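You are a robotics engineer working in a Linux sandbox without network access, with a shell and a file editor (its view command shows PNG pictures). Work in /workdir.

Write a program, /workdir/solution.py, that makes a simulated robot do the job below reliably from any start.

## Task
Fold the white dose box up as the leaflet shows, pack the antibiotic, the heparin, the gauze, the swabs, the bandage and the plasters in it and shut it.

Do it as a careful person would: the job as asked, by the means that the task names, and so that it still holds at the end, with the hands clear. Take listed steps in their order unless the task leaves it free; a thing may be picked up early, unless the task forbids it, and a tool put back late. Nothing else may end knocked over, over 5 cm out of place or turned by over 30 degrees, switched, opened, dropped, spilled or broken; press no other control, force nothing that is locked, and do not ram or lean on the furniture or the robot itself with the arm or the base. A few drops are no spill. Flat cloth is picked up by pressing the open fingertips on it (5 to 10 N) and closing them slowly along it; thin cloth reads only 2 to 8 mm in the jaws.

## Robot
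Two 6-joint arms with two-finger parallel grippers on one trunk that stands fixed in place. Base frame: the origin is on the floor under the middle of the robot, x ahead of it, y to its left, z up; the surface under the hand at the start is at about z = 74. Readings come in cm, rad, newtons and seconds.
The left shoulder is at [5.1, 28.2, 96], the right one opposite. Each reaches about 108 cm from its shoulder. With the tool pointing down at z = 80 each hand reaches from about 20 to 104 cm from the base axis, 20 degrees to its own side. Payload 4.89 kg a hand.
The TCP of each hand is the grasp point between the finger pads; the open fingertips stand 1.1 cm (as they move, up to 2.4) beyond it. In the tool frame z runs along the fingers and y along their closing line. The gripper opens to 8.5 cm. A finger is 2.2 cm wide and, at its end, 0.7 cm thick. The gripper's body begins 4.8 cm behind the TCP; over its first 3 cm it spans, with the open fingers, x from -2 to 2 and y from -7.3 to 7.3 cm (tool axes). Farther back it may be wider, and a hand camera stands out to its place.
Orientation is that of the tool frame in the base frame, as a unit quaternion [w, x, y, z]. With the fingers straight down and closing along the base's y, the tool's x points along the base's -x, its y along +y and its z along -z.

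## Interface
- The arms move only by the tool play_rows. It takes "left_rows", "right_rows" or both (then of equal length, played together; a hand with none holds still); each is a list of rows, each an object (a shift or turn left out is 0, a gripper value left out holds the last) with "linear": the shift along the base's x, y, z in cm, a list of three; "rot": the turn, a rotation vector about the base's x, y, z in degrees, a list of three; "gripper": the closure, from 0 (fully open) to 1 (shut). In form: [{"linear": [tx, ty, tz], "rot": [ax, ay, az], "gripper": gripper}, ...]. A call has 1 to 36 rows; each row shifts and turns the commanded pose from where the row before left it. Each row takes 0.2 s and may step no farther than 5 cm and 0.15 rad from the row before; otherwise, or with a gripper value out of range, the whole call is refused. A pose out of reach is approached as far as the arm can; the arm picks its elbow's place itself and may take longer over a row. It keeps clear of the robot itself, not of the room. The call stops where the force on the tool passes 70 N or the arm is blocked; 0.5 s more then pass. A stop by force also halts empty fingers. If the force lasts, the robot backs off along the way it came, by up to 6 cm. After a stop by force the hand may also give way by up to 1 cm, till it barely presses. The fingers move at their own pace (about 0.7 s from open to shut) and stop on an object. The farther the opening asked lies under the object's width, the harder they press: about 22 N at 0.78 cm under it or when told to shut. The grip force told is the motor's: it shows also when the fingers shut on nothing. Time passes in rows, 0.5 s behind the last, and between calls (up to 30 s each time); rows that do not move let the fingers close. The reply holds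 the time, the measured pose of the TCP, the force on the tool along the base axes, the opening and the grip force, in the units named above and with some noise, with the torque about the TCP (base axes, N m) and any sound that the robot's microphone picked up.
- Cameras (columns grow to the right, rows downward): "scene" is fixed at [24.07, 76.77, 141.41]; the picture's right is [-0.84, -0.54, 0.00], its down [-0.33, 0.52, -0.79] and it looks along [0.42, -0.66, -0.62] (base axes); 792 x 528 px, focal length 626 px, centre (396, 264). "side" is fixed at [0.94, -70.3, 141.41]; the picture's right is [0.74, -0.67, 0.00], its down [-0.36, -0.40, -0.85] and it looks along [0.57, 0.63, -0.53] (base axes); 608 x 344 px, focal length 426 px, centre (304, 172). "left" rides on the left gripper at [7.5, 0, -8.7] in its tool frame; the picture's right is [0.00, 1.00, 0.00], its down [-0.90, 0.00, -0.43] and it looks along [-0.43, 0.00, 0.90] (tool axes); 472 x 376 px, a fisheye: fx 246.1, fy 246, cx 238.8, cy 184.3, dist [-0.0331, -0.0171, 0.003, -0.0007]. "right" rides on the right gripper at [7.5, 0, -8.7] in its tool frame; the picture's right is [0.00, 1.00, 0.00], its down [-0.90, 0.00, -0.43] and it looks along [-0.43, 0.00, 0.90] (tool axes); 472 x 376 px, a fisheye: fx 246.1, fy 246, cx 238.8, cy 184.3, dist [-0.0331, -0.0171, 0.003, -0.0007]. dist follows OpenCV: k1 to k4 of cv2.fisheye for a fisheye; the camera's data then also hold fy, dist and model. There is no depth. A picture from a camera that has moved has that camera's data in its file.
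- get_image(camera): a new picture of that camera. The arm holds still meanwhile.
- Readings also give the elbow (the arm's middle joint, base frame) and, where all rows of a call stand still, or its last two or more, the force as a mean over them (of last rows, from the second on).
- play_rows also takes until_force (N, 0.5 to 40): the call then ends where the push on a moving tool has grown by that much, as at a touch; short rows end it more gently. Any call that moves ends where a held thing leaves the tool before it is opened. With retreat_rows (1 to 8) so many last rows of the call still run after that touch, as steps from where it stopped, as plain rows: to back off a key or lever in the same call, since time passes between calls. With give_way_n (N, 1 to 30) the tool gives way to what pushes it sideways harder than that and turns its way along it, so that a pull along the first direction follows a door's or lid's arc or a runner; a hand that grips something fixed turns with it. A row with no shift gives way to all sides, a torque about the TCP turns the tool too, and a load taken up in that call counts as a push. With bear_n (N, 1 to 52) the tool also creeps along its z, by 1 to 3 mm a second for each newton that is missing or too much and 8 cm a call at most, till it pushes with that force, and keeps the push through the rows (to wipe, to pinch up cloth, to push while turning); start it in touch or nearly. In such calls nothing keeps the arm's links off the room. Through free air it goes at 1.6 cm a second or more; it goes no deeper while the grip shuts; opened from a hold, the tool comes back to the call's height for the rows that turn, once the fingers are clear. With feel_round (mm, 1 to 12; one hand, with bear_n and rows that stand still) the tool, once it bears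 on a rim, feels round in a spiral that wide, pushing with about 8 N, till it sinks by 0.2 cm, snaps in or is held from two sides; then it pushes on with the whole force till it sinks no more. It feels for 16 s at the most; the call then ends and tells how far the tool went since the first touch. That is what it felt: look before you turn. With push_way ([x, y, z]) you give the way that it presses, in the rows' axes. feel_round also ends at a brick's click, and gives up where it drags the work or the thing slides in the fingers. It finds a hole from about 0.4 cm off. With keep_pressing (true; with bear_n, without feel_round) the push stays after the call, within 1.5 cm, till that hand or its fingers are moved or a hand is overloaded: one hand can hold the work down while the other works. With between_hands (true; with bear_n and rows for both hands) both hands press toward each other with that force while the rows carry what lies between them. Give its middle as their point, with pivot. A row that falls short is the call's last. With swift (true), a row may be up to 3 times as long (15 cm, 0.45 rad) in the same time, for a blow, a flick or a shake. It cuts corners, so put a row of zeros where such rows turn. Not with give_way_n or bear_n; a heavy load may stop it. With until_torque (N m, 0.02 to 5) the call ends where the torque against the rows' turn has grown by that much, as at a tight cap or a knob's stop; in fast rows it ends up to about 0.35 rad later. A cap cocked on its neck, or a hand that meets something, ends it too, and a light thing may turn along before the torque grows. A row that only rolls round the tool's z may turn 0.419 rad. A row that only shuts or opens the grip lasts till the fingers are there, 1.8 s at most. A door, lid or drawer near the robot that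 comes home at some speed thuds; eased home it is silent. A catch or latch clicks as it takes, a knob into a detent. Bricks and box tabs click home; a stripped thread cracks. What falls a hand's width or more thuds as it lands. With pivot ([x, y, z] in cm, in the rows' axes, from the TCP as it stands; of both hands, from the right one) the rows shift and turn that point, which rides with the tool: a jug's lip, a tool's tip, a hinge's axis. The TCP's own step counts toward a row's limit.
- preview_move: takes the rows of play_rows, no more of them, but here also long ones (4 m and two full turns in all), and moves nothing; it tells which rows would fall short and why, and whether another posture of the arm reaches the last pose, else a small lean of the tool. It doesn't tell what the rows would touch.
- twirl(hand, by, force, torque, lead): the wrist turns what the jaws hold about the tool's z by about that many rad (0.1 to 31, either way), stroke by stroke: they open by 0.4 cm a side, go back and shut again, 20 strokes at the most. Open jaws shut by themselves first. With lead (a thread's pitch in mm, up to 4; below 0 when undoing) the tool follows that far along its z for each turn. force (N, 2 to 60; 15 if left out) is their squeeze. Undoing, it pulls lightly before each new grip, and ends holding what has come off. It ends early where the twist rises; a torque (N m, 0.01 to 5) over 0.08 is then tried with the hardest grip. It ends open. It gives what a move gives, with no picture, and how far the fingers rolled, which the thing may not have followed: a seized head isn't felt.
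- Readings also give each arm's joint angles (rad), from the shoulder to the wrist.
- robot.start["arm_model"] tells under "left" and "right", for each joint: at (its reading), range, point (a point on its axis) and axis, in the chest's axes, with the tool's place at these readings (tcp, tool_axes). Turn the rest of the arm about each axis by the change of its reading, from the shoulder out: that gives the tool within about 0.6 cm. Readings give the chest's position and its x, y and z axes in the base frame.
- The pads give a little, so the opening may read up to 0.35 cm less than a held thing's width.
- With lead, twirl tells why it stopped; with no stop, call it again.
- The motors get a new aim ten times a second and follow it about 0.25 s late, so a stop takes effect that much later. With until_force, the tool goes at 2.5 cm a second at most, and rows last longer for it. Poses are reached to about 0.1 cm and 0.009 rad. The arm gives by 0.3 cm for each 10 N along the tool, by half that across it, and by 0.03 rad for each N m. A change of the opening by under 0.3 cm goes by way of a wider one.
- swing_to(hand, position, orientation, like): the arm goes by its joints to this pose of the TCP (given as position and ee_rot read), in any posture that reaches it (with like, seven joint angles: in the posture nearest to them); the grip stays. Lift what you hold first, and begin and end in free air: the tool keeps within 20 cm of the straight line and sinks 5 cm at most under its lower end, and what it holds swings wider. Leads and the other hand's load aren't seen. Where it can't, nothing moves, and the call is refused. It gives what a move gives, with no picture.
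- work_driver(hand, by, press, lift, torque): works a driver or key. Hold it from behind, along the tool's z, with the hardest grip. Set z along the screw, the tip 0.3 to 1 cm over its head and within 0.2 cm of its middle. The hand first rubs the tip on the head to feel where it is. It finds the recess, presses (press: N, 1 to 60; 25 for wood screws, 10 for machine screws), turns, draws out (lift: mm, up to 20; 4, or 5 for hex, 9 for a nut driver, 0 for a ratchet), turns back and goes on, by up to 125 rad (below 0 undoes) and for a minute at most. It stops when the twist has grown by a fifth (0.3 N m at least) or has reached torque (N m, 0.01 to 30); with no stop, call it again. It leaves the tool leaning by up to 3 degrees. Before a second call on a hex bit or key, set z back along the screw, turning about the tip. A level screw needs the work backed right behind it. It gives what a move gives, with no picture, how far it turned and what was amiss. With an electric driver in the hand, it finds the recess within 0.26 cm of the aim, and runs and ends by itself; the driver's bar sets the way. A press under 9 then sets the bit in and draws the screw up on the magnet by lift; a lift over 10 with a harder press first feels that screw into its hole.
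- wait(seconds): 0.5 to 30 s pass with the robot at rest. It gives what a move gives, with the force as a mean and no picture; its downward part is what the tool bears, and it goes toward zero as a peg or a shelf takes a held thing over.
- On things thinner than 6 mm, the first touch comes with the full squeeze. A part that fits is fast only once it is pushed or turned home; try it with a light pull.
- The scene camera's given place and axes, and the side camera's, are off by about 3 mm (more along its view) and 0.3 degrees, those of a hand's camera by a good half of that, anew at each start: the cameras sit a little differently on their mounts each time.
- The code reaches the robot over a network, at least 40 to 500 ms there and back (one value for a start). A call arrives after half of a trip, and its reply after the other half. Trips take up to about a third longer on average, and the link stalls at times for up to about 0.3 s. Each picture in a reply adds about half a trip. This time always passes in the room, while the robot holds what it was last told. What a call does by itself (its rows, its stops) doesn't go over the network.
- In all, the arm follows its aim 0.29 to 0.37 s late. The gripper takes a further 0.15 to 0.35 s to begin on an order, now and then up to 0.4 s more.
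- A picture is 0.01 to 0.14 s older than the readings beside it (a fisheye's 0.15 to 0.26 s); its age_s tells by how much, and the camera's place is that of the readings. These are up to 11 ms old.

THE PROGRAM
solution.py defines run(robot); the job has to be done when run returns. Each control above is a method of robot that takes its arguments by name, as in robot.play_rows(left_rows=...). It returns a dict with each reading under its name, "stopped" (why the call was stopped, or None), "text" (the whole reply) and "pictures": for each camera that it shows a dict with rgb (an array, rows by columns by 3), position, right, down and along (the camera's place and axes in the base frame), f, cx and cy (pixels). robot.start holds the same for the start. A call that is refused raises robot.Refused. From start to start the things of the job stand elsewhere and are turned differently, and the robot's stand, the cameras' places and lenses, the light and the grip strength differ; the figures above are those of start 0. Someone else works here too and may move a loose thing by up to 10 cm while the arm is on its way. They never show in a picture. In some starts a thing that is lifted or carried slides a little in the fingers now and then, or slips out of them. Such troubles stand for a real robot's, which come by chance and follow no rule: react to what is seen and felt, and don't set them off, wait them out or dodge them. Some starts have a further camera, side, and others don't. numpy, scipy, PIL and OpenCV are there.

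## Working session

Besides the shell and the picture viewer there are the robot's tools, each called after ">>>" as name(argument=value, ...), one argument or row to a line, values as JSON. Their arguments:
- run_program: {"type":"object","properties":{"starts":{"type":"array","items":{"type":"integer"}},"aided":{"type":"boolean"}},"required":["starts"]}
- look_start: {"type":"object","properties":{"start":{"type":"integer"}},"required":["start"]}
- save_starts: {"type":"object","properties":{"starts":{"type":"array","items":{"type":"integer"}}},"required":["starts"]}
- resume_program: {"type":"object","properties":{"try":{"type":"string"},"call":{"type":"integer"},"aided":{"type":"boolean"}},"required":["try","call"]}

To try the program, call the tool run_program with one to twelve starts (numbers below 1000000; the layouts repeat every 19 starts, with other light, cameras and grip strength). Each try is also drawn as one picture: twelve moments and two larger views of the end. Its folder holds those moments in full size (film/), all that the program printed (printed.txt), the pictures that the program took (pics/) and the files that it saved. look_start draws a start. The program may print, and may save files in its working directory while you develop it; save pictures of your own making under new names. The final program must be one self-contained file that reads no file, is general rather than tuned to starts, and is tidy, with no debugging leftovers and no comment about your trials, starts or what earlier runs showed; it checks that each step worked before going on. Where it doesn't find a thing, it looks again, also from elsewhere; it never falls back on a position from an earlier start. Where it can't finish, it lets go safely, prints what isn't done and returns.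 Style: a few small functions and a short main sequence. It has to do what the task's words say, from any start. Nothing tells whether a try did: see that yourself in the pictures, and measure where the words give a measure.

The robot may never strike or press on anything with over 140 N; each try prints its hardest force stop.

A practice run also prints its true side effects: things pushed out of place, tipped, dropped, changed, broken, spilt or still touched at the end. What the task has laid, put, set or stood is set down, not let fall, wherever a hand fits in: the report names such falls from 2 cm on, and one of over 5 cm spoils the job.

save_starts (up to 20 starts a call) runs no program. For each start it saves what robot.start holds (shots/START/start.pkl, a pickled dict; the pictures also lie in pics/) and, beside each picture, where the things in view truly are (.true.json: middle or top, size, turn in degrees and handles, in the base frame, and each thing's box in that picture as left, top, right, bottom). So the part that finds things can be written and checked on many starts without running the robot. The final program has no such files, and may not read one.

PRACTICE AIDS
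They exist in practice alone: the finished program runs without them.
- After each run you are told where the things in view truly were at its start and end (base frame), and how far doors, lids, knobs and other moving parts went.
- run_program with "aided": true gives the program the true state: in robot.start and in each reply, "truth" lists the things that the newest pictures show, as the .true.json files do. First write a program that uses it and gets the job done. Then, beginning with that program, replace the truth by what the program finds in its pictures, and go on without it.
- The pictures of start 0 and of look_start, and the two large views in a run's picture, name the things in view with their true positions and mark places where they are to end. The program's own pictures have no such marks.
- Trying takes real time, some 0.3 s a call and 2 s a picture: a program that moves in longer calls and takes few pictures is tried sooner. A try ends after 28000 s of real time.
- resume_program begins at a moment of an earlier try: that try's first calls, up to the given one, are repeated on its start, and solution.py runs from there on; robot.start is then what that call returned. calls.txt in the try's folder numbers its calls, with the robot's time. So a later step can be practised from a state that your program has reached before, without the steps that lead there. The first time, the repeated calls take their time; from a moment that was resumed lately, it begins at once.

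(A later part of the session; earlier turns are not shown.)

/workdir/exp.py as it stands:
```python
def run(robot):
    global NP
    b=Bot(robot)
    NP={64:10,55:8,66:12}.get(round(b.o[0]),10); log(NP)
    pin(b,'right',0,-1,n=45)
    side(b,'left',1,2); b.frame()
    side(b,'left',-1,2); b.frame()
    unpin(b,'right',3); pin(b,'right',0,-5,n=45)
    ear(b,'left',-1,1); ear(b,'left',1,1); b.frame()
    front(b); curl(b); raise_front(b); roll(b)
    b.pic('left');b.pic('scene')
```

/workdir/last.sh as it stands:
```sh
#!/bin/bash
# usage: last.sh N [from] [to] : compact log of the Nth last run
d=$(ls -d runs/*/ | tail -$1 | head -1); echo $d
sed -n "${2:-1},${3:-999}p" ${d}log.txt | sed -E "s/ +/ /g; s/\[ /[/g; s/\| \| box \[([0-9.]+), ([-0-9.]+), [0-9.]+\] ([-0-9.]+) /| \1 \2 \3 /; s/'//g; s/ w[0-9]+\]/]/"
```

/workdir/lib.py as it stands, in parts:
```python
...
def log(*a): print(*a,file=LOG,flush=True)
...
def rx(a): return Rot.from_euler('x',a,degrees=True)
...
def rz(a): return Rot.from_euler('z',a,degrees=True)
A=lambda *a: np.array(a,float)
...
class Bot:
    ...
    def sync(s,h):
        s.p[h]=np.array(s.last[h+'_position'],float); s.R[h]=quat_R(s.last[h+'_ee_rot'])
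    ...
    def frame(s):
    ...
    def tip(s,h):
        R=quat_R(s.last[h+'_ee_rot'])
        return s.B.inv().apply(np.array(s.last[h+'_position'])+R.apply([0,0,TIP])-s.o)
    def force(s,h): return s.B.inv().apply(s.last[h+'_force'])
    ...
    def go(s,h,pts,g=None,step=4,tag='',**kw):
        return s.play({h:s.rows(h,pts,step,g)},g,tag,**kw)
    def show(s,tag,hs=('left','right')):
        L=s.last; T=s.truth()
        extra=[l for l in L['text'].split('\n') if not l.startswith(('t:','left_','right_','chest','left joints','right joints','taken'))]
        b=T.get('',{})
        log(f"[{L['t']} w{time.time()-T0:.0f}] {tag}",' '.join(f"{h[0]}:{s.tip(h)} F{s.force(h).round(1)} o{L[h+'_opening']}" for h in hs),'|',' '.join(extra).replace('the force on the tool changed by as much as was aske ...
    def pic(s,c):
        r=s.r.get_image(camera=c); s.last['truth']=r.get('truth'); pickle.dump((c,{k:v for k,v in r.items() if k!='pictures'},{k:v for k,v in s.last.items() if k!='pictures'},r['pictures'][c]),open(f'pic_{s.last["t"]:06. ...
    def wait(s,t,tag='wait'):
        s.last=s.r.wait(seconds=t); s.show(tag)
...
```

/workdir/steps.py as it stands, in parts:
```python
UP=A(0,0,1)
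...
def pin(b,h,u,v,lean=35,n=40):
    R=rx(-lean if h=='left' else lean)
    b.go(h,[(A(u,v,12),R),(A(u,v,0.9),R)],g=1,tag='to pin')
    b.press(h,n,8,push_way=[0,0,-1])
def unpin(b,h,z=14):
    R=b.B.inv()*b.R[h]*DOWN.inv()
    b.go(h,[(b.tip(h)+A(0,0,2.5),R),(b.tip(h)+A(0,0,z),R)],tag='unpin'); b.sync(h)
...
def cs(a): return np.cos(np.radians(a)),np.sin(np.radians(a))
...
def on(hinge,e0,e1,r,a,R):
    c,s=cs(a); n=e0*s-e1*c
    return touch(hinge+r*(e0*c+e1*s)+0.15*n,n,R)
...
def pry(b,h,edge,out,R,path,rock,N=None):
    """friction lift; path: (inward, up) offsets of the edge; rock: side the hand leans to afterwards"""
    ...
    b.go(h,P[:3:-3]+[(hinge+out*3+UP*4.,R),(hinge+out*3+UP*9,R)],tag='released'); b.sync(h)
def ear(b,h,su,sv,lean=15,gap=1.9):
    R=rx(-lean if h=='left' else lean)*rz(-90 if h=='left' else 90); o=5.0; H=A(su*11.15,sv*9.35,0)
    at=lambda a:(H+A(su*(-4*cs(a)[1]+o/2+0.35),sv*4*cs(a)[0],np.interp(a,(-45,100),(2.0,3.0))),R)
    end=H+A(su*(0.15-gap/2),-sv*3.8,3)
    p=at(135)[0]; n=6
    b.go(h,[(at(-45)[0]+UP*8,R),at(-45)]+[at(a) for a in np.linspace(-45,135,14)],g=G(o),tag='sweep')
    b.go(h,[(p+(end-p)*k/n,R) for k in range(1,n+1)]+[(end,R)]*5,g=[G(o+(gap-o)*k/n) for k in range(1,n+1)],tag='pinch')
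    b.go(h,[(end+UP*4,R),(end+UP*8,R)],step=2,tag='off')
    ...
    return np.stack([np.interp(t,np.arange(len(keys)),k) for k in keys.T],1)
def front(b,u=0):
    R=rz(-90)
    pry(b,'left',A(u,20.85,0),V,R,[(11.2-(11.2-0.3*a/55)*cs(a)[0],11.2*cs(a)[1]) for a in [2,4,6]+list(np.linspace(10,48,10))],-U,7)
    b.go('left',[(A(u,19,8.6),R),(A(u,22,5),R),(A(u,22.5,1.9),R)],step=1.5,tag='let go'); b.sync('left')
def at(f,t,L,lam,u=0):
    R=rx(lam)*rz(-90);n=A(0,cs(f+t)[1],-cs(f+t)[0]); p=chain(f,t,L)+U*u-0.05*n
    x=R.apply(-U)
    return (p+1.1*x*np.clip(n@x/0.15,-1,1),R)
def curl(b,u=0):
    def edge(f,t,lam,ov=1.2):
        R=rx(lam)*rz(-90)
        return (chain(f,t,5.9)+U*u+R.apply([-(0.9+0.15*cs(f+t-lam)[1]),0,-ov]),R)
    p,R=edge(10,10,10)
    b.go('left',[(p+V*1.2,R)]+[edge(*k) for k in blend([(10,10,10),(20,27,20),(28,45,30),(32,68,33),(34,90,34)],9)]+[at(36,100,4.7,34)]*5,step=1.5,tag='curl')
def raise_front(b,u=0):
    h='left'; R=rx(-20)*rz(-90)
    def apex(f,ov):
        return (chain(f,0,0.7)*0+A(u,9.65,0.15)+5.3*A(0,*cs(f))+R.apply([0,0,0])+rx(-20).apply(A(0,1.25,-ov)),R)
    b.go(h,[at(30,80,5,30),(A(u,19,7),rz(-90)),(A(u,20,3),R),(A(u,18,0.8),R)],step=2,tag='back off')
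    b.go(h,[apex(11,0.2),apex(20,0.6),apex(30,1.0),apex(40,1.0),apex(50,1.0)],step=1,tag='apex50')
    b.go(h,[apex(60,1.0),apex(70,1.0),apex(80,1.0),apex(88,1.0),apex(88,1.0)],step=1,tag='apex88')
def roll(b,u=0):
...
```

>>> run_program(
  starts=[0,1,6],
  aided=true,
)

```text
start 0: the program crashed; ended at 18 s after 5 calls; force stops 0; side effects: dose box is still touched; picture: runs/024_start0/film.png
truly, at the start (base frame, cm): white dose box middle [63.8, 9.6, 74.1], turned 163.0 degrees; antibiotic middle [55.8, 41.5, 75.1], turned 90.0 degrees; white dose box inside top [63.8, 9.4, 74.3], turned 163.0 degrees; heparin middle [88.8, 38.4, 75.0], turned -105.0 degrees; gauze middle [65.1, 38.9, 75.0], turned -122.0 degrees; swabs middle [77.2, -33.1, 75.1], turned 83.0 degrees; bandage middle [56.0, -33.6, 75.2], turned -12.0 degrees; plasters middle [64.1, -50.2, 74.9], turned -92.0 degrees; white dose box right front ear middle [54.3, 25.4, 74.1], turned to -0.0 degrees (shut 90.0, open 0.0); white dose box wall top middle [68.4, 24.2, 74.1], turned to -0.0 degrees (shut 90.0, open 0.0); white dose box front wall middle [67.5, 21.3, 74.1], turned to -0.0 degrees (shut 90.0, open 0.0); white dose box inner wall middle [69.3, 27.0, 74.1], turned to -0.0 degrees (shut 90.0, open 0.0); white dose box lid middle [56.6, -13.5, 74.1], turned to 0.0 degrees (shut 90.0, open 0.0); white dose box lid flap middle [53.2, -24.3, 74.1], turned to 0.0 degrees (shut 90.0, open 0.0); white dose box right lid wing middle [44.3, -10.0, 74.1], turned to 0.0 degrees (shut 90.0, open 0.0); white dose box right side middle [50.7, 13.7, 74.1], turned to 0.0 degrees (shut 90.0, open 0.0)
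truly, at the end (base frame, cm): white dose box middle [63.9, 9.6, 74.1], turned 163.0 degrees; antibiotic middle [55.8, 41.5, 75.1], turned 90.0 degrees; white dose box inside top [63.8, 9.4, 74.3], turned 163.0 degrees; heparin middle [88.8, 38.4, 75.0], turned -105.0 degrees; gauze middle [65.1, 38.9, 75.0], turned -122.0 degrees; swabs middle [77.2, -33.1, 75.1], turned 83.0 degrees; bandage middle [56.0, -33.6, 75.2], turned -12.0 degrees; plasters middle [64.1, -50.2, 74.9], turned -92.0 degrees; white dose box left side middle [77.1, 5.5, 74.2], turned to 1.6 degrees (shut 90.0, open 0.0); white dose box back wall middle [60.2, -2.2, 74.1], turned to 0.1 degrees (shut 90.0, open 0.0); white dose box left front ear middle [80.7, 17.2, 74.2], turned to -0.0 degrees (shut 90.0, open 0.0); white dose box right side middle [50.7, 13.7, 74.2], turned to 0.1 degrees (shut 90.0, open 0.0); white dose box front wall middle [67.5, 21.4, 74.1], turned to -0.0 degrees (shut 90.0, open 0.0); white dose box left back ear middle [73.4, -6.2, 74.2], turned to 0.1 degrees (shut 90.0, open 0.0); white dose box right back ear middle [47.0, 2.0, 74.2], turned to 0.1 degrees (shut 90.0, open 0.0); white dose box wall top middle [68.4, 24.2, 74.2], turned to -0.0 degrees (shut 90.0, open 0.0)
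truly, parts that move: white dose box right front ear turns from 90 (shut) to 0 (open) degrees: -0 at the start, -0 to -0 on the way, -0 at the end; white dose box wall top turns from 90 (shut) to 0 (open) degrees: -0 at the start, -0 to -0 on the way, -0 at the end; white dose box front wall turns from 90 (shut) to 0 (open) degrees: -0 at the start, -0 to -0 on the way, -0 at the end; white dose box inner wall turns from 90 (shut) to 0 (open) degrees: -0 at the start, -0 to -0 on the way, -0 at the end; white dose box lid turns from 90 (shut) to 0 (open) degrees: 0 at the start, 0 to 0 on the way, 0 at the end; white dose box lid flap turns from 90 (shut) to 0 (open) degrees: 0 at the start, 0 to 0 on the way, 0 at the end; white dose box right lid wing turns from 90 (shut) to 0 (open) degrees: 0 at the start, 0 to 0 on the way, 0 at the end; white dose box right side turns from 90 (shut) to 0 (open) degrees: 0 at the start, 0 to 0.1 on the way, 0.1 at the end
Traceback (most recent call last):
  File "solution.py", line 175, in run
    side(b,'left',1,2); b.frame()
    ~~~~^^^^^^^^^^^^^^
  File "solution.py", line 118, in side
    assert b.force(h)@out>1.5,'lost'
           ^^^^^^^^^^^^^^^^^^
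AssertionError: lost

start 1: the program crashed; ended at 19 s after 5 calls; force stops 0; side effects: dose box is still touched; picture: runs/024_start1/film.png
truly, at the start (base frame, cm): white dose box middle [55.3, 5.8, 74.1], turned -180.0 degrees; antibiotic middle [45.9, 40.7, 75.1], turned -30.0 degrees; white dose box inside top [55.3, 5.6, 74.3], turned -180.0 degrees; heparin middle [62.2, 35.3, 75.0], turned -82.0 degrees; gauze middle [83.0, 32.9, 75.0], turned 117.0 degrees; swabs middle [86.0, -28.3, 75.1], turned -157.0 degrees; bandage middle [55.9, -40.1, 75.2], turned -171.0 degrees; plasters middle [77.2, -42.1, 74.9], turned 83.0 degrees; white dose box inner wall middle [55.2, 24.1, 74.1], turned to -0.0 degrees (shut 90.0, open 0.0); white dose box wall top middle [55.2, 21.1, 74.1], turned to -0.0 degrees (shut 90.0, open 0.0); white dose box front wall middle [55.3, 18.1, 74.1], turned to -0.0 degrees (shut 90.0, open 0.0); white dose box right front ear middle [41.5, 18.0, 74.1], turned to -0.0 degrees (shut 90.0, open 0.0); white dose box left lid wing middle [68.3, -18.6, 74.1], turned to 0.0 degrees (shut 90.0, open 0.0); white dose box lid flap middle [55.5, -29.7, 74.1], turned to 0.0 degrees (shut 90.0, open 0.0); white dose box left front ear middle [69.1, 18.1, 74.1], turned to -0.0 degrees (shut 90.0, open 0.0); white dose box lid middle [55.5, -18.3, 74.1], turned to 0.0 degrees (shut 90.0, open 0.0)
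truly, at the end (base frame, cm): white dose box middle [55.4, 5.8, 74.1], turned -180.0 degrees; antibiotic middle [45.9, 40.7, 75.1], turned -30.0 degrees; white dose box inside top [55.4, 5.7, 74.3], turned -180.0 degrees; heparin middle [62.2, 35.3, 75.0], turned -82.0 degrees; gauze middle [83.0, 32.9, 75.0], turned 117.0 degrees; swabs middle [86.0, -28.3, 75.1], turned -157.0 degrees; bandage middle [55.9, -40.1, 75.2], turned -171.0 degrees; plasters middle [77.2, -42.1, 74.9], turned 83.0 degrees; white dose box left side middle [69.2, 5.9, 74.1], turned to 0.1 degrees (shut 90.0, open 0.0); white dose box back wall middle [55.4, -6.5, 74.1], turned to 0.1 degrees (shut 90.0, open 0.0); white dose box left front ear middle [69.1, 18.2, 74.2], turned to -0.0 degrees (shut 90.0, open 0.0); white dose box right side middle [41.5, 5.7, 74.1], turned to 0.1 degrees (shut 90.0, open 0.0); white dose box front wall middle [55.3, 18.2, 74.1], turned to 0.0 degrees (shut 90.0, open 0.0); white dose box right back ear middle [41.6, -6.5, 74.2], turned to 0.1 degrees (shut 90.0, open 0.0); white dose box left back ear middle [69.2, -6.3, 74.2], turned to 0.1 degrees (shut 90.0, open 0.0); white dose box wall top middle [55.3, 21.1, 74.2], turned to -0.0 degrees (shut 90.0, open 0.0)
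truly, parts that move: white dose box inner wall turns from 90 (shut) to 0 (open) degrees: -0 at the start, -0 to -0 on the way, -0 at the end; white dose box wall top turns from 90 (shut) to 0 (open) degrees: -0 at the start, -0 to -0 on the way, -0 at the end; white dose box front wall turns from 90 (shut) to 0 (open) degrees: -0 at the start, -0 to -0 on the way, 0 at the end; white dose box right front ear turns from 90 (shut) to 0 (open) degrees: -0 at the start, -0 to -0 on the way, 0 at the end; white dose box left lid wing turns from 90 (shut) to 0 (open) degrees: 0 at the start, 0 to 0 on the way, 0 at the end; white dose box lid flap turns from 90 (shut) to 0 (open) degrees: 0 at the start, 0 to 0 on the way, 0 at the end; white dose box left front ear turns from 90 (shut) to 0 (open) degrees: -0 at the start, -0 to -0 on the way, -0 at the end; white dose box lid turns from 90 (shut) to 0 (open) degrees: 0 at the start, 0 to 0 on the way, 0 at the end
Traceback (most recent call last):
  File "solution.py", line 175, in run
    side(b,'left',1,2); b.frame()
    ~~~~^^^^^^^^^^^^^^
  File "solution.py", line 118, in side
    assert b.force(h)@out>1.5,'lost'
           ^^^^^^^^^^^^^^^^^^
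AssertionError: lost

start 6: the program crashed; ended at 38 s after 11 calls; force stops 0; side effects: dose box is still touched; picture: runs/024_start6/film.png
truly, at the start (base frame, cm): white dose box middle [66.0, 8.3, 74.1], turned -169.0 degrees; antibiotic middle [78.4, 40.9, 75.1], turned 67.0 degrees; white dose box inside top [66.1, 8.1, 74.3], turned -169.0 degrees; heparin middle [85.5, 51.2, 75.0], turned -3.0 degrees; gauze middle [62.2, 40.7, 75.0], turned 143.0 degrees; swabs middle [57.5, -30.9, 75.1], turned -11.0 degrees; bandage middle [86.9, -30.9, 75.2], turned 95.0 degrees; plasters middle [64.2, -43.0, 74.9], turned -99.0 degrees; white dose box lid middle [70.7, -15.4, 74.1], turned to 0.0 degrees (shut 90.0, open 0.0); white dose box right lid wing middle [58.2, -18.2, 74.1], turned to 0.0 degrees (shut 90.0, open 0.0); white dose box lid flap middle [72.9, -26.6, 74.1], turned to 0.0 degrees (shut 90.0, open 0.0); white dose box back wall middle [68.4, -3.8, 74.1], turned to -0.0 degrees (shut 90.0, open 0.0); white dose box right back ear middle [54.8, -6.4, 74.1], turned to 0.0 degrees (shut 90.0, open 0.0); white dose box right front ear middle [50.1, 17.6, 74.1], turned to -0.0 degrees (shut 90.0, open 0.0); white dose box inner wall middle [62.5, 26.2, 74.1], turned to -0.0 degrees (shut 90.0, open 0.0); white dose box wall top middle [63.1, 23.3, 74.1], turned to -0.0 degrees (shut 90.0, open 0.0)
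truly, at the end (base frame, cm): white dose box middle [66.4, 8.4, 74.1], turned -169.0 degrees; antibiotic middle [78.4, 40.9, 75.1], turned 67.0 degrees; white dose box inside top [66.4, 8.2, 74.3], turned -169.0 degrees; heparin middle [85.5, 51.2, 75.0], turned -3.0 degrees; gauze middle [62.2, 40.7, 75.0], turned 143.0 degrees; swabs middle [57.5, -30.9, 75.1], turned -11.0 degrees; bandage middle [86.9, -30.9, 75.2], turned 95.0 degrees; plasters middle [64.2, -43.0, 74.9], turned -99.0 degrees; white dose box right side middle [52.9, 5.8, 74.8], turned to 13.7 degrees (shut 90.0, open 0.0); white dose box back wall middle [68.7, -3.8, 74.1], turned to 0.2 degrees (shut 90.0, open 0.0); white dose box right front ear middle [50.6, 17.8, 74.8], turned to -0.0 degrees (shut 90.0, open 0.0); white dose box left side middle [77.7, 10.5, 76.8], turned to 81.0 degrees (shut 90.0, open 0.0); white dose box front wall middle [64.1, 20.5, 74.2], turned to 0.0 degrees (shut 90.0, open 0.0); white dose box left back ear middle [80.1, -1.5, 76.8], turned to -0.6 degrees (shut 90.0, open 0.0); white dose box right back ear middle [55.2, -6.3, 74.8], turned to 0.1 degrees (shut 90.0, open 0.0); white dose box wall top middle [63.5, 23.4, 74.2], turned to -0.0 degrees (shut 90.0, open 0.0)
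truly, parts that move: white dose box lid turns from 90 (shut) to 0 (open) degrees: 0 at the start, 0 to 0 on the way, 0 at the end; white dose box right lid wing turns from 90 (shut) to 0 (open) degrees: 0 at the start, 0 to 0 on the way, 0 at the end; white dose box lid flap turns from 90 (shut) to 0 (open) degrees: 0 at the start, 0 to 0 on the way, 0 at the end; white dose box back wall turns from 90 (shut) to 0 (open) degrees: -0 at the start, -0 to 0.2 on the way, 0.2 at the end; white dose box right back ear turns from 90 (shut) to 0 (open) degrees: 0 at the start, 0 to 0.1 on the way, 0.1 at the end; white dose box right front ear turns from 90 (shut) to 0 (open) degrees: -0 at the start, -0 to -0 on the way, -0 at the end; white dose box inner wall turns from 90 (shut) to 0 (open) degrees: -0 at the start, -0 to -0 on the way, -0 at the end; white dose box wall top turns from 90 (shut) to 0 (open) degrees: -0 at the start, -0 to -0 on the way, -0 at the end
Traceback (most recent call last):
  File "solution.py", line 176, in run
    side(b,'left',-1,2); b.frame()
    ~~~~^^^^^^^^^^^^^^^
  File "solution.py", line 118, in side
    assert b.force(h)@out>1.5,'lost'
           ^^^^^^^^^^^^^^^^^^
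AssertionError: lost
```

```bash
cd /workdir; for n in 3 2 1; do ./last.sh $n | cut -c1-190 | grep -v -E "\] (z|above|beside|off|wait|to pin|press|unpin|sweep) " | grep -v '^$'; done
```

```text
runs/024_start0/
10
[11.6] down l:[18.62 2.67 0.01] F[-0.6 0.1 2. ] o0.02 | 63.9 9.6 163.0 0 {}
[17.7] pry l:[15.62 2.74 3.67] F[-0.1 0.3 0. ] o0.02 | 63.9 9.6 163.0 0 {ls: 1.6}
runs/024_start1/
8
[12.3] down l:[18.46 2.68 0.03] F[1.2 -0.3 1.7] o0.0 | 55.4 5.8 -180.0 0 {}
[18.4] pry l:[12.52 2.68 3.7 ] F[0.6 -0.6 -0.2] o0.0 | 55.4 5.8 -180.0 0 {}
runs/024_start6/
12
[10.4] down l:[18.4 2.75 0.01] F[-1.6 0.2 3.3] o0.0 | 66.1 8.3 -169.0 0 {}
[16.2] pry l:[16.35 2.79 3.59] F[7. -0.3 -0.4] o0.0 | 66.1 8.3 -169.0 0 {ls: 40.9}
[19.6] over l:[9.16 1.47 3.18] F[4.2 3.8 7.9] o0.0 | 66.1 8.3 -169.0 0 {ls: 138.1, lfe: -5.7, lbe: -5.7}
[27.0] released l:[14.09 2.09 9.16] F[0. -0.5 -0.5] o0.0 | 66.1 8.3 -169.0 0 {ls: 81.1, lfe: -0.6, lbe: -0.6}
[31.7] down l:[-18.61 2.65 0.02] F[-1.2 0.2 1.4] o0.0 | 66.1 8.3 -169.0 0 {ls: 81.1, lbe: -0.6}
[37.6] pry l:[-15.77 2.79 3.74] F[0.6 -0.2 -0.4] o0.0 | 66.4 8.4 -169.0 0 {rs: 13.7, ls: 81.0, lbe: -0.6}
```

```bash
cd /workdir
python3 - <<'E'
s=open('steps.py').read()
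i=s.index('NP=10');j=s.index('def ear(')
s=s[:i]+'''def pry(b,h,edge,out,R,path,rock,N=14,leans=(0,8,16,24)):
    """friction lift; path: (inward, up) offsets of the edge, one row each"""
    def pose(p,rho): return (p+out*1.1,Rot.from_rotvec(np.cross(UP,rock)*rho,degrees=True)*R)
    p0=edge+out*0.7
    b.go(h,[pose(p0+UP*z,leans[0]) for z in(10,2,0.4)],g=1,tag='beside')
    nominal=b.p[h].copy(),b.R[h]
    b.last=b.r.play_rows(**{h+'_rows':[{}]*5},bear_n=4,push_way=[0,0,-1]); b.show('down',[h])
    b.p[h],b.R[h]=nominal; p0=p0+UP*0.4
    P=[pose(p0,leans[0])]*11+[pose(p0-out*q[0]+UP*q[1],leans[min(k+1,len(leans)-1)]) for k,q in enumerate(path)]
    b.go(h,P,tag='pry',bear_n=N,push_way=[float(x) for x in b.B.apply(-out)])
    b.p[h]=b.p[h]-np.array(b.last[h+'_force'])*0.02
    return b.force(h)@out>1.5
def side(b,h,sg,v,most=148,hold=5,angles=(12,24,36,48),**kw):
    R=rx(-24 if h=='left' else 24); out=A(sg,0,0); hinge=A(sg*11.15,v,0.15)
    path=[(5.35*(1-cs(a)[0]),5.35*cs(a)[1]) for a in angles]
    for k in range(3):
        if pry(b,h,A(sg*16.5,v,0),out,rz(0),path,V if h=='left' else -V,**kw): break
        log('LOST'); b.go(h,[(b.tip(h)+UP*3+out,R)]); b.sync(h); b.frame()
    else: raise Exception
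    P=[(hinge+out*(5.35*cs(a)[0]+1.1)+UP*z,R) for a,z in((62,3.7),(72,3.8),(81,3.9),(90,4))]
    P+=[on(hinge,out,UP,4,a,R) for a in np.linspace(100,most,9)]
    b.go(h,P,step=1.5,tag='over'); b.wait(hold)
    b.go(h,P[:3:-3]+[(hinge+out*3+UP*4.,R),(hinge+out*3+UP*9,R)],tag='released'); b.sync(h)
'''+s[j:]
i=s.index('def front(');j=s.index('def at(')
s=s[:i]+'''def front(b,u=0):
    R=rz(-90)
    pry(b,'left',A(u,20.85,0),V,R,[(11.2-(11.2-0.3*a/55)*cs(a)[0],11.2*cs(a)[1]) for a in [5,11,18,26,34,41,48]],-U,11)
    b.go('left',[(A(u,19,8.6),R),(A(u,22,5),R),(A(u,22.5,1.9),R)],step=1.5,tag='let go'); b.sync('left')
'''+s[j:]
open('steps.py','w').write(s)
open('exp.py','w').write('''def run(robot):
    b=Bot(robot)
    kw={64:dict(),55:dict(leans=(0,0,0,0,8)),66:dict(N=11)}.get(round(b.o[0])); log(kw)
    pin(b,'right',0,-1,n=45)
    side(b,'left',1,2,**kw); b.frame()
    side(b,'left',-1,2,**kw); b.frame()
    unpin(b,'right',3); pin(b,'right',0,-5,n=45)
    ear(b,'left',-1,1); ear(b,'left',1,1); b.frame()
    front(b); curl(b); raise_front(b); roll(b)
    b.pic('left');b.pic('scene')
''')
E
cat lib.py steps.py exp.py > solution.py
```

```text
(no output)
```

>>> run_program(
  starts=[0,1,6],
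  aided=true,
)

```text
start 0: the program ran to its end; ended at 142 s after 56 calls; force stops 0; side effects: dose box is still touched; picture: runs/025_start0/film.png
truly, at the start (base frame, cm): white dose box middle [63.8, 9.6, 74.1], turned 163.0 degrees; antibiotic middle [55.8, 41.5, 75.1], turned 90.0 degrees; white dose box inside top [63.8, 9.4, 74.3], turned 163.0 degrees; heparin middle [88.8, 38.4, 75.0], turned -105.0 degrees; gauze middle [65.1, 38.9, 75.0], turned -122.0 degrees; swabs middle [77.2, -33.1, 75.1], turned 83.0 degrees; bandage middle [56.0, -33.6, 75.2], turned -12.0 degrees; plasters middle [64.1, -50.2, 74.9], turned -92.0 degrees; white dose box right front ear middle [54.3, 25.4, 74.1], turned to -0.0 degrees (shut 90.0, open 0.0); white dose box wall top middle [68.4, 24.2, 74.1], turned to -0.0 degrees (shut 90.0, open 0.0); white dose box front wall middle [67.5, 21.3, 74.1], turned to -0.0 degrees (shut 90.0, open 0.0); white dose box inner wall middle [69.3, 27.0, 74.1], turned to -0.0 degrees (shut 90.0, open 0.0); white dose box lid middle [56.6, -13.5, 74.1], turned to 0.0 degrees (shut 90.0, open 0.0); white dose box lid flap middle [53.2, -24.3, 74.1], turned to 0.0 degrees (shut 90.0, open 0.0); white dose box right lid wing middle [44.3, -10.0, 74.1], turned to 0.0 degrees (shut 90.0, open 0.0); white dose box right side middle [50.7, 13.7, 74.1], turned to 0.0 degrees (shut 90.0, open 0.0)
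truly, at the end (base frame, cm): white dose box middle [64.3, 9.6, 74.1], turned 162.0 degrees; antibiotic middle [55.8, 41.5, 75.1], turned 90.0 degrees; white dose box inside top [64.3, 9.5, 74.3], turned 162.0 degrees; heparin middle [88.8, 38.4, 75.0], turned -105.0 degrees; gauze middle [65.1, 38.9, 75.0], turned -122.0 degrees; swabs middle [77.2, -33.1, 75.1], turned 83.0 degrees; bandage middle [56.0, -33.6, 75.2], turned -12.0 degrees; plasters middle [64.1, -50.2, 74.9], turned -92.0 degrees; white dose box back wall middle [60.6, -2.1, 74.2], turned to 0.4 degrees (shut 90.0, open 0.0); white dose box right back ear middle [49.7, 1.4, 76.8], turned to -0.4 degrees (shut 90.0, open 0.0); white dose box left back ear middle [71.7, -5.6, 76.8], turned to -0.5 degrees (shut 90.0, open 0.0); white dose box right side middle [53.4, 13.1, 76.8], turned to 82.7 degrees (shut 90.0, open 0.0); white dose box left side middle [75.4, 6.1, 76.8], turned to 81.3 degrees (shut 90.0, open 0.0); white dose box right front ear middle [59.0, 21.1, 77.2], turned to 89.8 degrees (shut 90.0, open 0.0); white dose box left front ear middle [75.4, 16.0, 77.2], turned to 87.7 degrees (shut 90.0, open 0.0); white dose box front wall middle [68.1, 21.4, 74.2], turned to 1.1 degrees (shut 90.0, open 0.0)
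truly, parts that move: white dose box right front ear turns from 90 (shut) to 0 (open) degrees: -0 at the start, -14.7 to 161 on the way, 89.8 at the end; white dose box wall top turns from 90 (shut) to 0 (open) degrees: -0 at the start, -0.7 to -0 on the way, -0.3 at the end; white dose box front wall turns from 90 (shut) to 0 (open) degrees: -0 at the start, -0 to 1.1 on the way, 1.1 at the end; white dose box inner wall turns from 90 (shut) to 0 (open) degrees: -0 at the start, -0.3 to 0.3 on the way, 0.3 at the end; white dose box lid turns from 90 (shut) to 0 (open) degrees: 0 at the start, -0.4 to 0 on the way, -0.4 at the end; white dose box lid flap turns from 90 (shut) to 0 (open) degrees: 0 at the start, 0 to 0 on the way, 0 at the end; white dose box right lid wing turns from 90 (shut) to 0 (open) degrees: 0 at the start, 0 to 0 on the way, 0 at the end; white dose box right side turns from 90 (shut) to 0 (open) degrees: 0 at the start, 0 to 141.7 on the way, 82.7 at the end

start 1: the program ran to its end; ended at 148 s after 56 calls; force stops 0; side effects: dose box is still touched; picture: runs/025_start1/film.png
truly, at the start (base frame, cm): white dose box middle [55.3, 5.8, 74.1], turned -180.0 degrees; antibiotic middle [45.9, 40.7, 75.1], turned -30.0 degrees; white dose box inside top [55.3, 5.6, 74.3], turned -180.0 degrees; heparin middle [62.2, 35.3, 75.0], turned -82.0 degrees; gauze middle [83.0, 32.9, 75.0], turned 117.0 degrees; swabs middle [86.0, -28.3, 75.1], turned -157.0 degrees; bandage middle [55.9, -40.1, 75.2], turned -171.0 degrees; plasters middle [77.2, -42.1, 74.9], turned 83.0 degrees; white dose box inner wall middle [55.2, 24.1, 74.1], turned to -0.0 degrees (shut 90.0, open 0.0); white dose box wall top middle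 [55.2, 21.1, 74.1], turned to -0.0 degrees (shut 90.0, open 0.0); white dose box front wall middle [55.3, 18.1, 74.1], turned to -0.0 degrees (shut 90.0, open 0.0); white dose box right front ear middle [41.5, 18.0, 74.1], turned to -0.0 degrees (shut 90.0, open 0.0); white dose box left lid wing middle [68.3, -18.6, 74.1], turned to 0.0 degrees (shut 90.0, open 0.0); white dose box lid flap middle [55.5, -29.7, 74.1], turned to 0.0 degrees (shut 90.0, open 0.0); white dose box left front ear middle [69.1, 18.1, 74.1], turned to -0.0 degrees (shut 90.0, open 0.0); white dose box lid middle [55.5, -18.3, 74.1], turned to 0.0 degrees (shut 90.0, open 0.0)
truly, at the end (base frame, cm): white dose box middle [55.9, 5.8, 74.1], turned -180.0 degrees; antibiotic middle [45.9, 40.7, 75.1], turned -30.0 degrees; white dose box inside top [55.9, 5.6, 74.3], turned -180.0 degrees; heparin middle [62.2, 35.3, 75.0], turned -82.0 degrees; gauze middle [83.0, 32.9, 75.0], turned 117.0 degrees; swabs middle [86.0, -28.3, 75.1], turned -157.0 degrees; bandage middle [55.9, -40.1, 75.2], turned -171.0 degrees; plasters middle [77.2, -42.1, 74.9], turned 83.0 degrees; white dose box back wall middle [55.9, -6.5, 74.2], turned to 0.3 degrees (shut 90.0, open 0.0); white dose box right back ear middle [44.4, -6.5, 76.8], turned to -0.4 degrees (shut 90.0, open 0.0); white dose box right side middle [44.4, 5.8, 76.8], turned to 82.7 degrees (shut 90.0, open 0.0); white dose box left back ear middle [67.5, -6.4, 76.8], turned to -0.6 degrees (shut 90.0, open 0.0); white dose box left side middle [67.5, 5.8, 76.8], turned to 81.1 degrees (shut 90.0, open 0.0); white dose box right front ear middle [47.3, 15.2, 77.2], turned to 88.4 degrees (shut 90.0, open 0.0); white dose box left front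 ear middle [64.5, 15.2, 77.2], turned to 88.6 degrees (shut 90.0, open 0.0); white dose box front wall middle [55.9, 18.1, 74.2], turned to -0.0 degrees (shut 90.0, open 0.0)
truly, parts that move: white dose box inner wall turns from 90 (shut) to 0 (open) degrees: -0 at the start, -0.2 to 0.1 on the way, 0.1 at the end; white dose box wall top turns from 90 (shut) to 0 (open) degrees: -0 at the start, -0.1 to 0.1 on the way, -0.1 at the end; white dose box front wall turns from 90 (shut) to 0 (open) degrees: -0 at the start, -0 to 0.7 on the way, -0 at the end; white dose box right front ear turns from 90 (shut) to 0 (open) degrees: -0 at the start, -14.3 to 160.7 on the way, 88.4 at the end; white dose box left lid wing turns from 90 (shut) to 0 (open) degrees: 0 at the start, 0 to 0 on the way, 0 at the end; white dose box lid flap turns from 90 (shut) to 0 (open) degrees: 0 at the start, 0 to 0 on the way, 0 at the end; white dose box left front ear turns from 90 (shut) to 0 (open) degrees: -0 at the start, -8.8 to 160.9 on the way, 88.6 at the end; white dose box lid turns from 90 (shut) to 0 (open) degrees: 0 at the start, -0.3 to 0 on the way, -0.3 at the end

start 6: the program crashed; ended at 58 s after 24 calls; force stops 0; side effects: dose box is still touched; picture: runs/025_start6/film.png
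truly, at the start (base frame, cm): white dose box middle [66.0, 8.3, 74.1], turned -169.0 degrees; antibiotic middle [78.4, 40.9, 75.1], turned 67.0 degrees; white dose box inside top [66.1, 8.1, 74.3], turned -169.0 degrees; heparin middle [85.5, 51.2, 75.0], turned -3.0 degrees; gauze middle [62.2, 40.7, 75.0], turned 143.0 degrees; swabs middle [57.5, -30.9, 75.1], turned -11.0 degrees; bandage middle [86.9, -30.9, 75.2], turned 95.0 degrees; plasters middle [64.2, -43.0, 74.9], turned -99.0 degrees; white dose box lid middle [70.7, -15.4, 74.1], turned to 0.0 degrees (shut 90.0, open 0.0); white dose box right lid wing middle [58.2, -18.2, 74.1], turned to 0.0 degrees (shut 90.0, open 0.0); white dose box lid flap middle [72.9, -26.6, 74.1], turned to 0.0 degrees (shut 90.0, open 0.0); white dose box back wall middle [68.4, -3.8, 74.1], turned to -0.0 degrees (shut 90.0, open 0.0); white dose box right back ear middle [54.8, -6.4, 74.1], turned to 0.0 degrees (shut 90.0, open 0.0); white dose box right front ear middle [50.1, 17.6, 74.1], turned to -0.0 degrees (shut 90.0, open 0.0); white dose box inner wall middle [62.5, 26.2, 74.1], turned to -0.0 degrees (shut 90.0, open 0.0); white dose box wall top middle [63.1, 23.3, 74.1], turned to -0.0 degrees (shut 90.0, open 0.0)
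truly, at the end (base frame, cm): white dose box middle [66.4, 8.3, 74.1], turned -169.0 degrees; antibiotic middle [78.4, 40.9, 75.1], turned 67.0 degrees; white dose box inside top [66.4, 8.2, 74.3], turned -169.0 degrees; heparin middle [85.5, 51.2, 75.0], turned -3.0 degrees; gauze middle [62.2, 40.7, 75.0], turned 143.0 degrees; swabs middle [57.5, -30.9, 75.1], turned -11.0 degrees; bandage middle [86.9, -30.9, 75.2], turned 95.0 degrees; plasters middle [64.2, -43.0, 74.9], turned -99.0 degrees; white dose box right side middle [52.8, 5.7, 74.2], turned to 0.6 degrees (shut 90.0, open 0.0); white dose box back wall middle [68.7, -3.8, 74.2], turned to 0.2 degrees (shut 90.0, open 0.0); white dose box left side middle [77.8, 10.5, 76.8], turned to 80.7 degrees (shut 90.0, open 0.0); white dose box right front ear middle [50.5, 17.8, 74.2], turned to -0.0 degrees (shut 90.0, open 0.0); white dose box front wall middle [64.1, 20.4, 74.2], turned to 0.1 degrees (shut 90.0, open 0.0); white dose box left back ear middle [80.1, -1.5, 76.8], turned to -0.6 degrees (shut 90.0, open 0.0); white dose box right back ear middle [55.1, -6.3, 74.2], turned to 0.2 degrees (shut 90.0, open 0.0); white dose box wall top middle [63.5, 23.4, 74.2], turned to -0.0 degrees (shut 90.0, open 0.0)
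truly, parts that move: white dose box lid turns from 90 (shut) to 0 (open) degrees: 0 at the start, 0 to 0 on the way, 0 at the end; white dose box right lid wing turns from 90 (shut) to 0 (open) degrees: 0 at the start, 0 to 0 on the way, 0 at the end; white dose box lid flap turns from 90 (shut) to 0 (open) degrees: 0 at the start, 0 to 0 on the way, 0 at the end; white dose box back wall turns from 90 (shut) to 0 (open) degrees: -0 at the start, -0 to 0.2 on the way, 0.2 at the end; white dose box right back ear turns from 90 (shut) to 0 (open) degrees: 0 at the start, 0 to 0.2 on the way, 0.2 at the end; white dose box right front ear turns from 90 (shut) to 0 (open) degrees: -0 at the start, -0 to -0 on the way, -0 at the end; white dose box inner wall turns from 90 (shut) to 0 (open) degrees: -0 at the start, -0 to -0 on the way, -0 at the end; white dose box wall top turns from 90 (shut) to 0 (open) degrees: -0 at the start, -0 to -0 on the way, -0 at the end
Traceback (most recent call last):
  File "solution.py", line 172, in run
    side(b,'left',-1,2,**kw); b.frame()
    ~~~~^^^^^^^^^^^^^^^^^^^^
  File "solution.py", line 115, in side
    else: raise Exception
          ^^^^^^^^^^^^^^^
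Exception
```

```bash
cd /workdir; for n in 3 2 1; do ./last.sh $n | cut -c1-170 | grep -v -E "\] (z|above|beside|off|wait|to pin|press|unpin|sweep|down l|released|pinch)" | grep -v '^$'; done
```

```text
runs/025_start0/
{}
[15.5] pry l:[16.22 2.12 3.67] F[-0.1 0.3 0. ] o0.02 | 63.9 9.6 163.0 0 {ls: 9.1}
LOST
[16.5] l:[17.15 2.13 6.76] F[0.5 -0.2 1. ] o0.02 | 63.9 9.6 163.0 0 {ls: 9.1}
[24.2] pry l:[15.98 1.91 3.61] F[4.1 -0.3 -2.5] o0.02 | 63.9 9.6 163.0 0 {ls: 46.2}
[27.6] over l:[9.15 1.54 3.09] F[6.8 2.8 6.2] o0.02 | 63.9 9.6 163.0 0 {ls: 138.2, lfe: -6.0, lbe: -6.0}
[44.2] pry l:[-15.84 2.14 3.78] F[-0.2 -0.3 0.3] o0.02 | 64.2 9.6 162.0 0 {ls: 81.1}
LOST
[45.3] l:[-16.91 2.05 6.68] F[-0.2 0.4 0.1] o0.02 | 64.2 9.6 162.0 0 {ls: 81.1}
[53.1] pry l:[-16.09 2.22 3.78] F[-0.4 -0.2 1. ] o0.02 | 64.2 9.6 162.0 0 {rs: 4.7, ls: 81.1}
LOST
[54.3] l:[-17.25 2.16 6.82] F[0.2 -0.4 -0.8] o0.02 | 64.2 9.6 162.0 0 {rs: 4.7, ls: 81.1}
[62.2] pry l:[-16.25 1.91 3.58] F[-4.5 -0.5 -2.1] o0.02 | 64.2 9.6 162.0 0 {rs: 42.3, ls: 81.1}
[65.7] over l:[-9.04 1.5 3.01] F[-7.8 1.9 7.2] o0.02 | 64.2 9.6 162.0 0 {rs: 140.5, rfe: -10.6, ls: 81.1, rbe: -10.6}
[109.5] pry l:[0.01 18.85 8.07] F[-0.9 0.5 -0.1] o0.01 | 64.3 9.6 162.0 0 {wt: -0.7, fw: 1.0, rs: 82.7, ls: 81.4}
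[112.3] let go l:[0.08 22.44 1.9 ] F[0.4 0.3 -0.5] o0.01 | 64.3 9.6 162.0 0 {wt: -0.7, fw: 1.0, rs: 82.7, ls: 81.4}
[117.2] curl l:[-0.04 11.62 7.24] F[-0.3 0.3 1. ] o0.01 | 64.3 9.6 162.0 0 {fw: 1.0, wt: -0.7, rfe: 89.8, lfe: 87.7}
[120.2] back off l:[-0.19 18.05 0.73] F[0.3 0.2 0.3] o0.01 | 64.3 9.6 162.0 0 {wt: -0.7, fw: 0.8, rfe: 89.8, lfe: 87.7}
[122.4] apex50 l:[-0.13 13.96 2.83] F[0.1 -0.7 0.9] o0.01 | 64.3 9.6 162.0 0 {fw: 1.1, rfe: 89.8, lfe: 87.7}
[124.3] apex88 l:[-0.11 10.67 4.09] F[0.5 -0.9 0.2] o0.01 | 64.3 9.6 162.0 0 {fw: 1.1, rfe: 89.8, lfe: 87.7}
[127.1] out l:[-0.13 6.99 8.27] F[-0.4 -0. -0.6] o0.01 | 64.3 9.6 162.0 0 {rfe: 89.8, lfe: 87.7, fw: 1.1, rs: 82.7, ls: 81.3}
[128.9] down (88, 90, 4.7, 10) l:[-0.04 6.29 6.03] F[0.8 0.7 -0.8] o0.01 | 64.3 9.6 162.0 0 {fw: 1.1, rfe: 89.8, lfe: 87.7, rs: 82.7}
[130.9] down (89, 120, 3.8, 10) l:[-0.1 5.36 3.79] F[-0.1 0.8 -0.7] o0.01 | 64.3 9.6 162.0 0 {fw: 1.1, rfe: 89.8, lfe: 87.7, rs: 82.7}
[132.6] down (90, 150, 4.8, 14) l:[0.01 5.94 1.63] F[0.1 -0.3 -0.2] o0.01 | 64.3 9.6 162.0 0 {fw: 1.1, rfe: 89.8, lfe: 87.7, rs: 82.7, ls: 81.3}
[133.9] push l:[0.03 6.64 1.62] F[0.7 -0.3 -0.9] o0.01 | 64.3 9.6 162.0 0 {fw: 1.1, rfe: 89.8, lfe: 87.7}
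[135.2] push l:[0.02 7.18 1.6 ] F[0.2 -0.3 -0.4] o0.01 | 64.3 9.6 162.0 0 {fw: 1.1, rfe: 89.8, lfe: 87.7}
[136.4] push l:[-0.1 7.65 1.53] F[0.2 -0.4 0. ] o0.01 | 64.3 9.6 162.0 0 {fw: 1.1, rfe: 89.8, lfe: 87.7}
[137.7] push l:[-0.03 7.97 1.59] F[-0.5 0.3 0.7] o0.01 | 64.3 9.6 162.0 0 {fw: 1.1, rfe: 89.8, lfe: 87.7}
[138.9] push l:[-0.05 8.3 1.56] F[0.2 -0.6 -0.4] o0.01 | 64.3 9.6 162.0 0 {fw: 1.1, rfe: 89.8, lfe: 87.7}
[139.9] back l:[-0.23 5.53 1.6 ] F[0.7 -0.2 -0.6] o0.01 | 64.3 9.6 162.0 0 {fw: 1.1, rfe: 89.8, lfe: 87.7, rs: 82.7, ls: 81.3}
[141.4] up l:[-0.27 5.67 11.56] F[-0.2 0.3 -0.4] o0.01 | 64.3 9.6 162.0 0 {rs: 82.7, ls: 81.3, rfe: 89.8, lfe: 87.7, fw: 1.1}
runs/025_start1/
{leans: (0, 0, 0, 0, 8)}
[16.2] pry l:[16.08 2.08 3.66] F[0.5 -0.5 -0.1] o0.0 | 55.4 5.8 -180.0 0 {ls: 9.2}
LOST
[17.7] l:[17.03 1.99 6.6 ] F[-0.3 0.5 0.3] o0.0 | 55.4 5.8 -180.0 0 {ls: 9.2}
[25.7] pry l:[15.9 2.06 3.58] F[4.2 -0.9 -1.7] o0.0 | 55.4 5.8 -180.0 0 {ls: 47.6}
[29.6] over l:[9.12 1.45 3.17] F[4.4 1.1 7.2] o0.0 | 55.4 5.8 -180.0 0 {ls: 137.7, lfe: -5.3, lbe: -5.2}
[46.5] pry l:[-15.95 1.75 3.71] F[-0.4 0.7 -0.2] o0.0 | 55.6 5.8 -180.0 0 {ls: 80.9, lbe: -0.7}
LOST
[48.1] l:[-16.98 1.8 6.75] F[0. 0.1 0.2] o0.0 | 55.6 5.8 -180.0 0 {ls: 80.9, lbe: -0.7}
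[56.2] pry l:[-16.05 2.03 3.74] F[0.2 0.2 -0.1] o0.0 | 55.7 5.8 -180.0 0 {rs: 8.0, ls: 80.9, lbe: -0.7}
LOST
[57.7] l:[-16.97 2.01 6.74] F[0.4 0.1 0.6] o0.0 | 55.7 5.8 -180.0 0 {rs: 8.0, ls: 80.9, lbe: -0.7}
[65.6] pry l:[-16.11 1.97 3.65] F[-4.8 -0.1 -2.5] o0.0 | 55.7 5.8 -180.0 0 {rs: 44.8, ls: 80.9, lbe: -0.7}
[69.3] over l:[-9.09 1.46 2.95] F[-7.9 2.3 6.4] o0.0 | 55.7 5.8 -180.0 0 {rs: 140.4, rfe: -10.5, ls: 80.9, rbe: -10.4, lbe: -0.7}
[113.7] pry l:[0. 18.65 8.27] F[0.1 -1.1 0.5] o0.0 | 55.8 5.8 -180.0 0 {fw: 0.7, rs: 82.7, lbe: -0.7, ls: 81.1}
[116.6] let go l:[0.01 22.49 1.9 ] F[0.1 -0.4 -0.3] o0.0 | 55.8 5.8 -180.0 0 {fw: 0.7, rs: 82.7, lbe: -0.6, ls: 81.1}
[121.5] curl l:[-0.09 11.46 7.29] F[-0.1 -0.2 -0.6] o0.0 | 55.9 5.8 -180.0 0 {fw: 0.7, rfe: 88.4, lfe: 88.6, rs: 82.7}
[124.6] back off l:[0.06 18.04 0.87] F[0.3 -0.9 -0.7] o0.0 | 55.9 5.8 -180.0 0 {fw: 0.7, rfe: 88.4, lfe: 88.6, rs: 82.7}
[126.9] apex50 l:[-0.01 13.85 2.87] F[0.4 0.7 0.2] o0.0 | 55.9 5.8 -180.0 0 {rfe: 88.4, lfe: 88.6, rs: 82.7}
[128.8] apex88 l:[0.05 10.7 4.17] F[-0.7 0.5 -0.5] o0.0 | 55.9 5.8 -180.0 0 {rfe: 88.4, lfe: 88.6, rs: 82.7}
[131.8] out l:[0.01 7. 8.3 ] F[-0.1 -0.4 0.8] o0.0 | 55.9 5.8 -180.0 0 {rfe: 88.4, lfe: 88.6, rs: 82.7, lbe: -0.6, ls: 81.1}
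[133.7] down (88, 90, 4.7, 10) l:[0.05 6.28 6.06] F[0. 0. -0.1] o0.0 | 55.9 5.8 -180.0 0 {rfe: 88.4, lfe: 88.6, rs: 82.7, lbe: -0.6}
[135.7] down (89, 120, 3.8, 10) l:[0.02 5.29 3.77] F[-0.4 0.6 0.1] o0.0 | 55.9 5.8 -180.0 0 {rfe: 88.4, lfe: 88.6, rs: 82.7, ls: 81.1}
[137.5] down (90, 150, 4.8, 14) l:[0.05 5.94 1.64] F[0.2 -0.4 -0.4] o0.0 | 55.9 5.8 -180.0 0 {rfe: 88.4, lfe: 88.6, rs: 82.7, ls: 81.1}
[138.9] push l:[0.02 6.55 1.7 ] F[0.4 0.5 -0.2] o0.0 | 55.9 5.8 -180.0 0 {rfe: 88.4, lfe: 88.6, rs: 82.7}
[140.3] push l:[0.04 7.14 1.64] F[0.6 0.2 0.2] o0.0 | 55.9 5.8 -180.0 0 {rfe: 88.4, lfe: 88.6, rs: 82.7}
[141.6] push l:[0.06 7.54 1.62] F[-0.6 -0.3 -0.1] o0.0 | 55.9 5.8 -180.0 0 {rfe: 88.4, lfe: 88.6, rs: 82.7}
[142.9] push l:[0.13 7.89 1.64] F[0.2 -0. -0.2] o0.0 | 55.9 5.8 -180.0 0 {lfe: 88.6, rfe: 88.4, rs: 82.7}
[144.2] push l:[0.08 8.18 1.67] F[-0.9 0.4 0. ] o0.0 | 55.9 5.8 -180.0 0 {rfe: 88.4, lfe: 88.6, rs: 82.7}
[145.4] back l:[0.05 5.31 1.71] F[-0.9 0.1 0.9] o0.0 | 55.9 5.8 -180.0 0 {rfe: 88.4, lfe: 88.6, rs: 82.7, ls: 81.1}
[147.1] up l:[-0.1 5.43 11.64] F[-0.2 0.3 -0.4] o0.0 | 55.9 5.8 -180.0 0 {rs: 82.7, lbe: -0.6, ls: 81.1, rfe: 88.4, lfe: 88.6}
runs/025_start6/
{N: 11}
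[14.0] pry l:[16.26 2.07 3.74] F[0.4 0. 0.2] o0.0 | 66.1 8.3 -169.0 0 {ls: 3.6}
LOST
[14.8] l:[17.24 2.12 6.7 ] F[0. -0.3 -1.1] o0.0 | 66.1 8.3 -169.0 0 {ls: 3.6}
[22.0] pry l:[16.23 2. 3.53] F[4.1 -0.9 -1.1] o0.0 | 66.1 8.3 -169.0 0 {ls: 42.9}
[25.2] over l:[9.14 1.48 3.2 ] F[5.1 3.1 6.9] o0.0 | 66.1 8.3 -169.0 0 {ls: 137.7, lfe: -5.1, lbe: -5.1}
[40.9] pry l:[-15.91 2.03 3.72] F[-0.4 0.7 -0.7] o0.0 | 66.3 8.3 -169.0 0 {ls: 80.7, lbe: -0.6}
LOST
[41.8] l:[-16.94 2.06 6.77] F[-0.7 0.4 0.2] o0.0 | 66.3 8.3 -169.0 0 {ls: 80.7, lbe: -0.6}
[48.9] pry l:[-16.06 1.97 3.73] F[0.4 0.2 -0.1] o0.0 | 66.3 8.3 -169.0 0 {ls: 80.7, lbe: -0.6}
LOST
[49.8] l:[-17.1 1.91 6.69] F[-0.6 0. 0.9] o0.0 | 66.3 8.3 -169.0 0 {ls: 80.7, lbe: -0.6}
[57.2] pry l:[-16.02 2.03 3.83] F[0.4 0.2 -0.4] o0.0 | 66.4 8.3 -169.0 0 {ls: 80.7, lbe: -0.6}
LOST
[58.0] l:[-17. 2.06 6.85] F[0.3 0.1 0.3] o0.0 | 66.4 8.3 -169.0 0 {rs: 0.6, ls: 80.7, lbe: -0.6}
```

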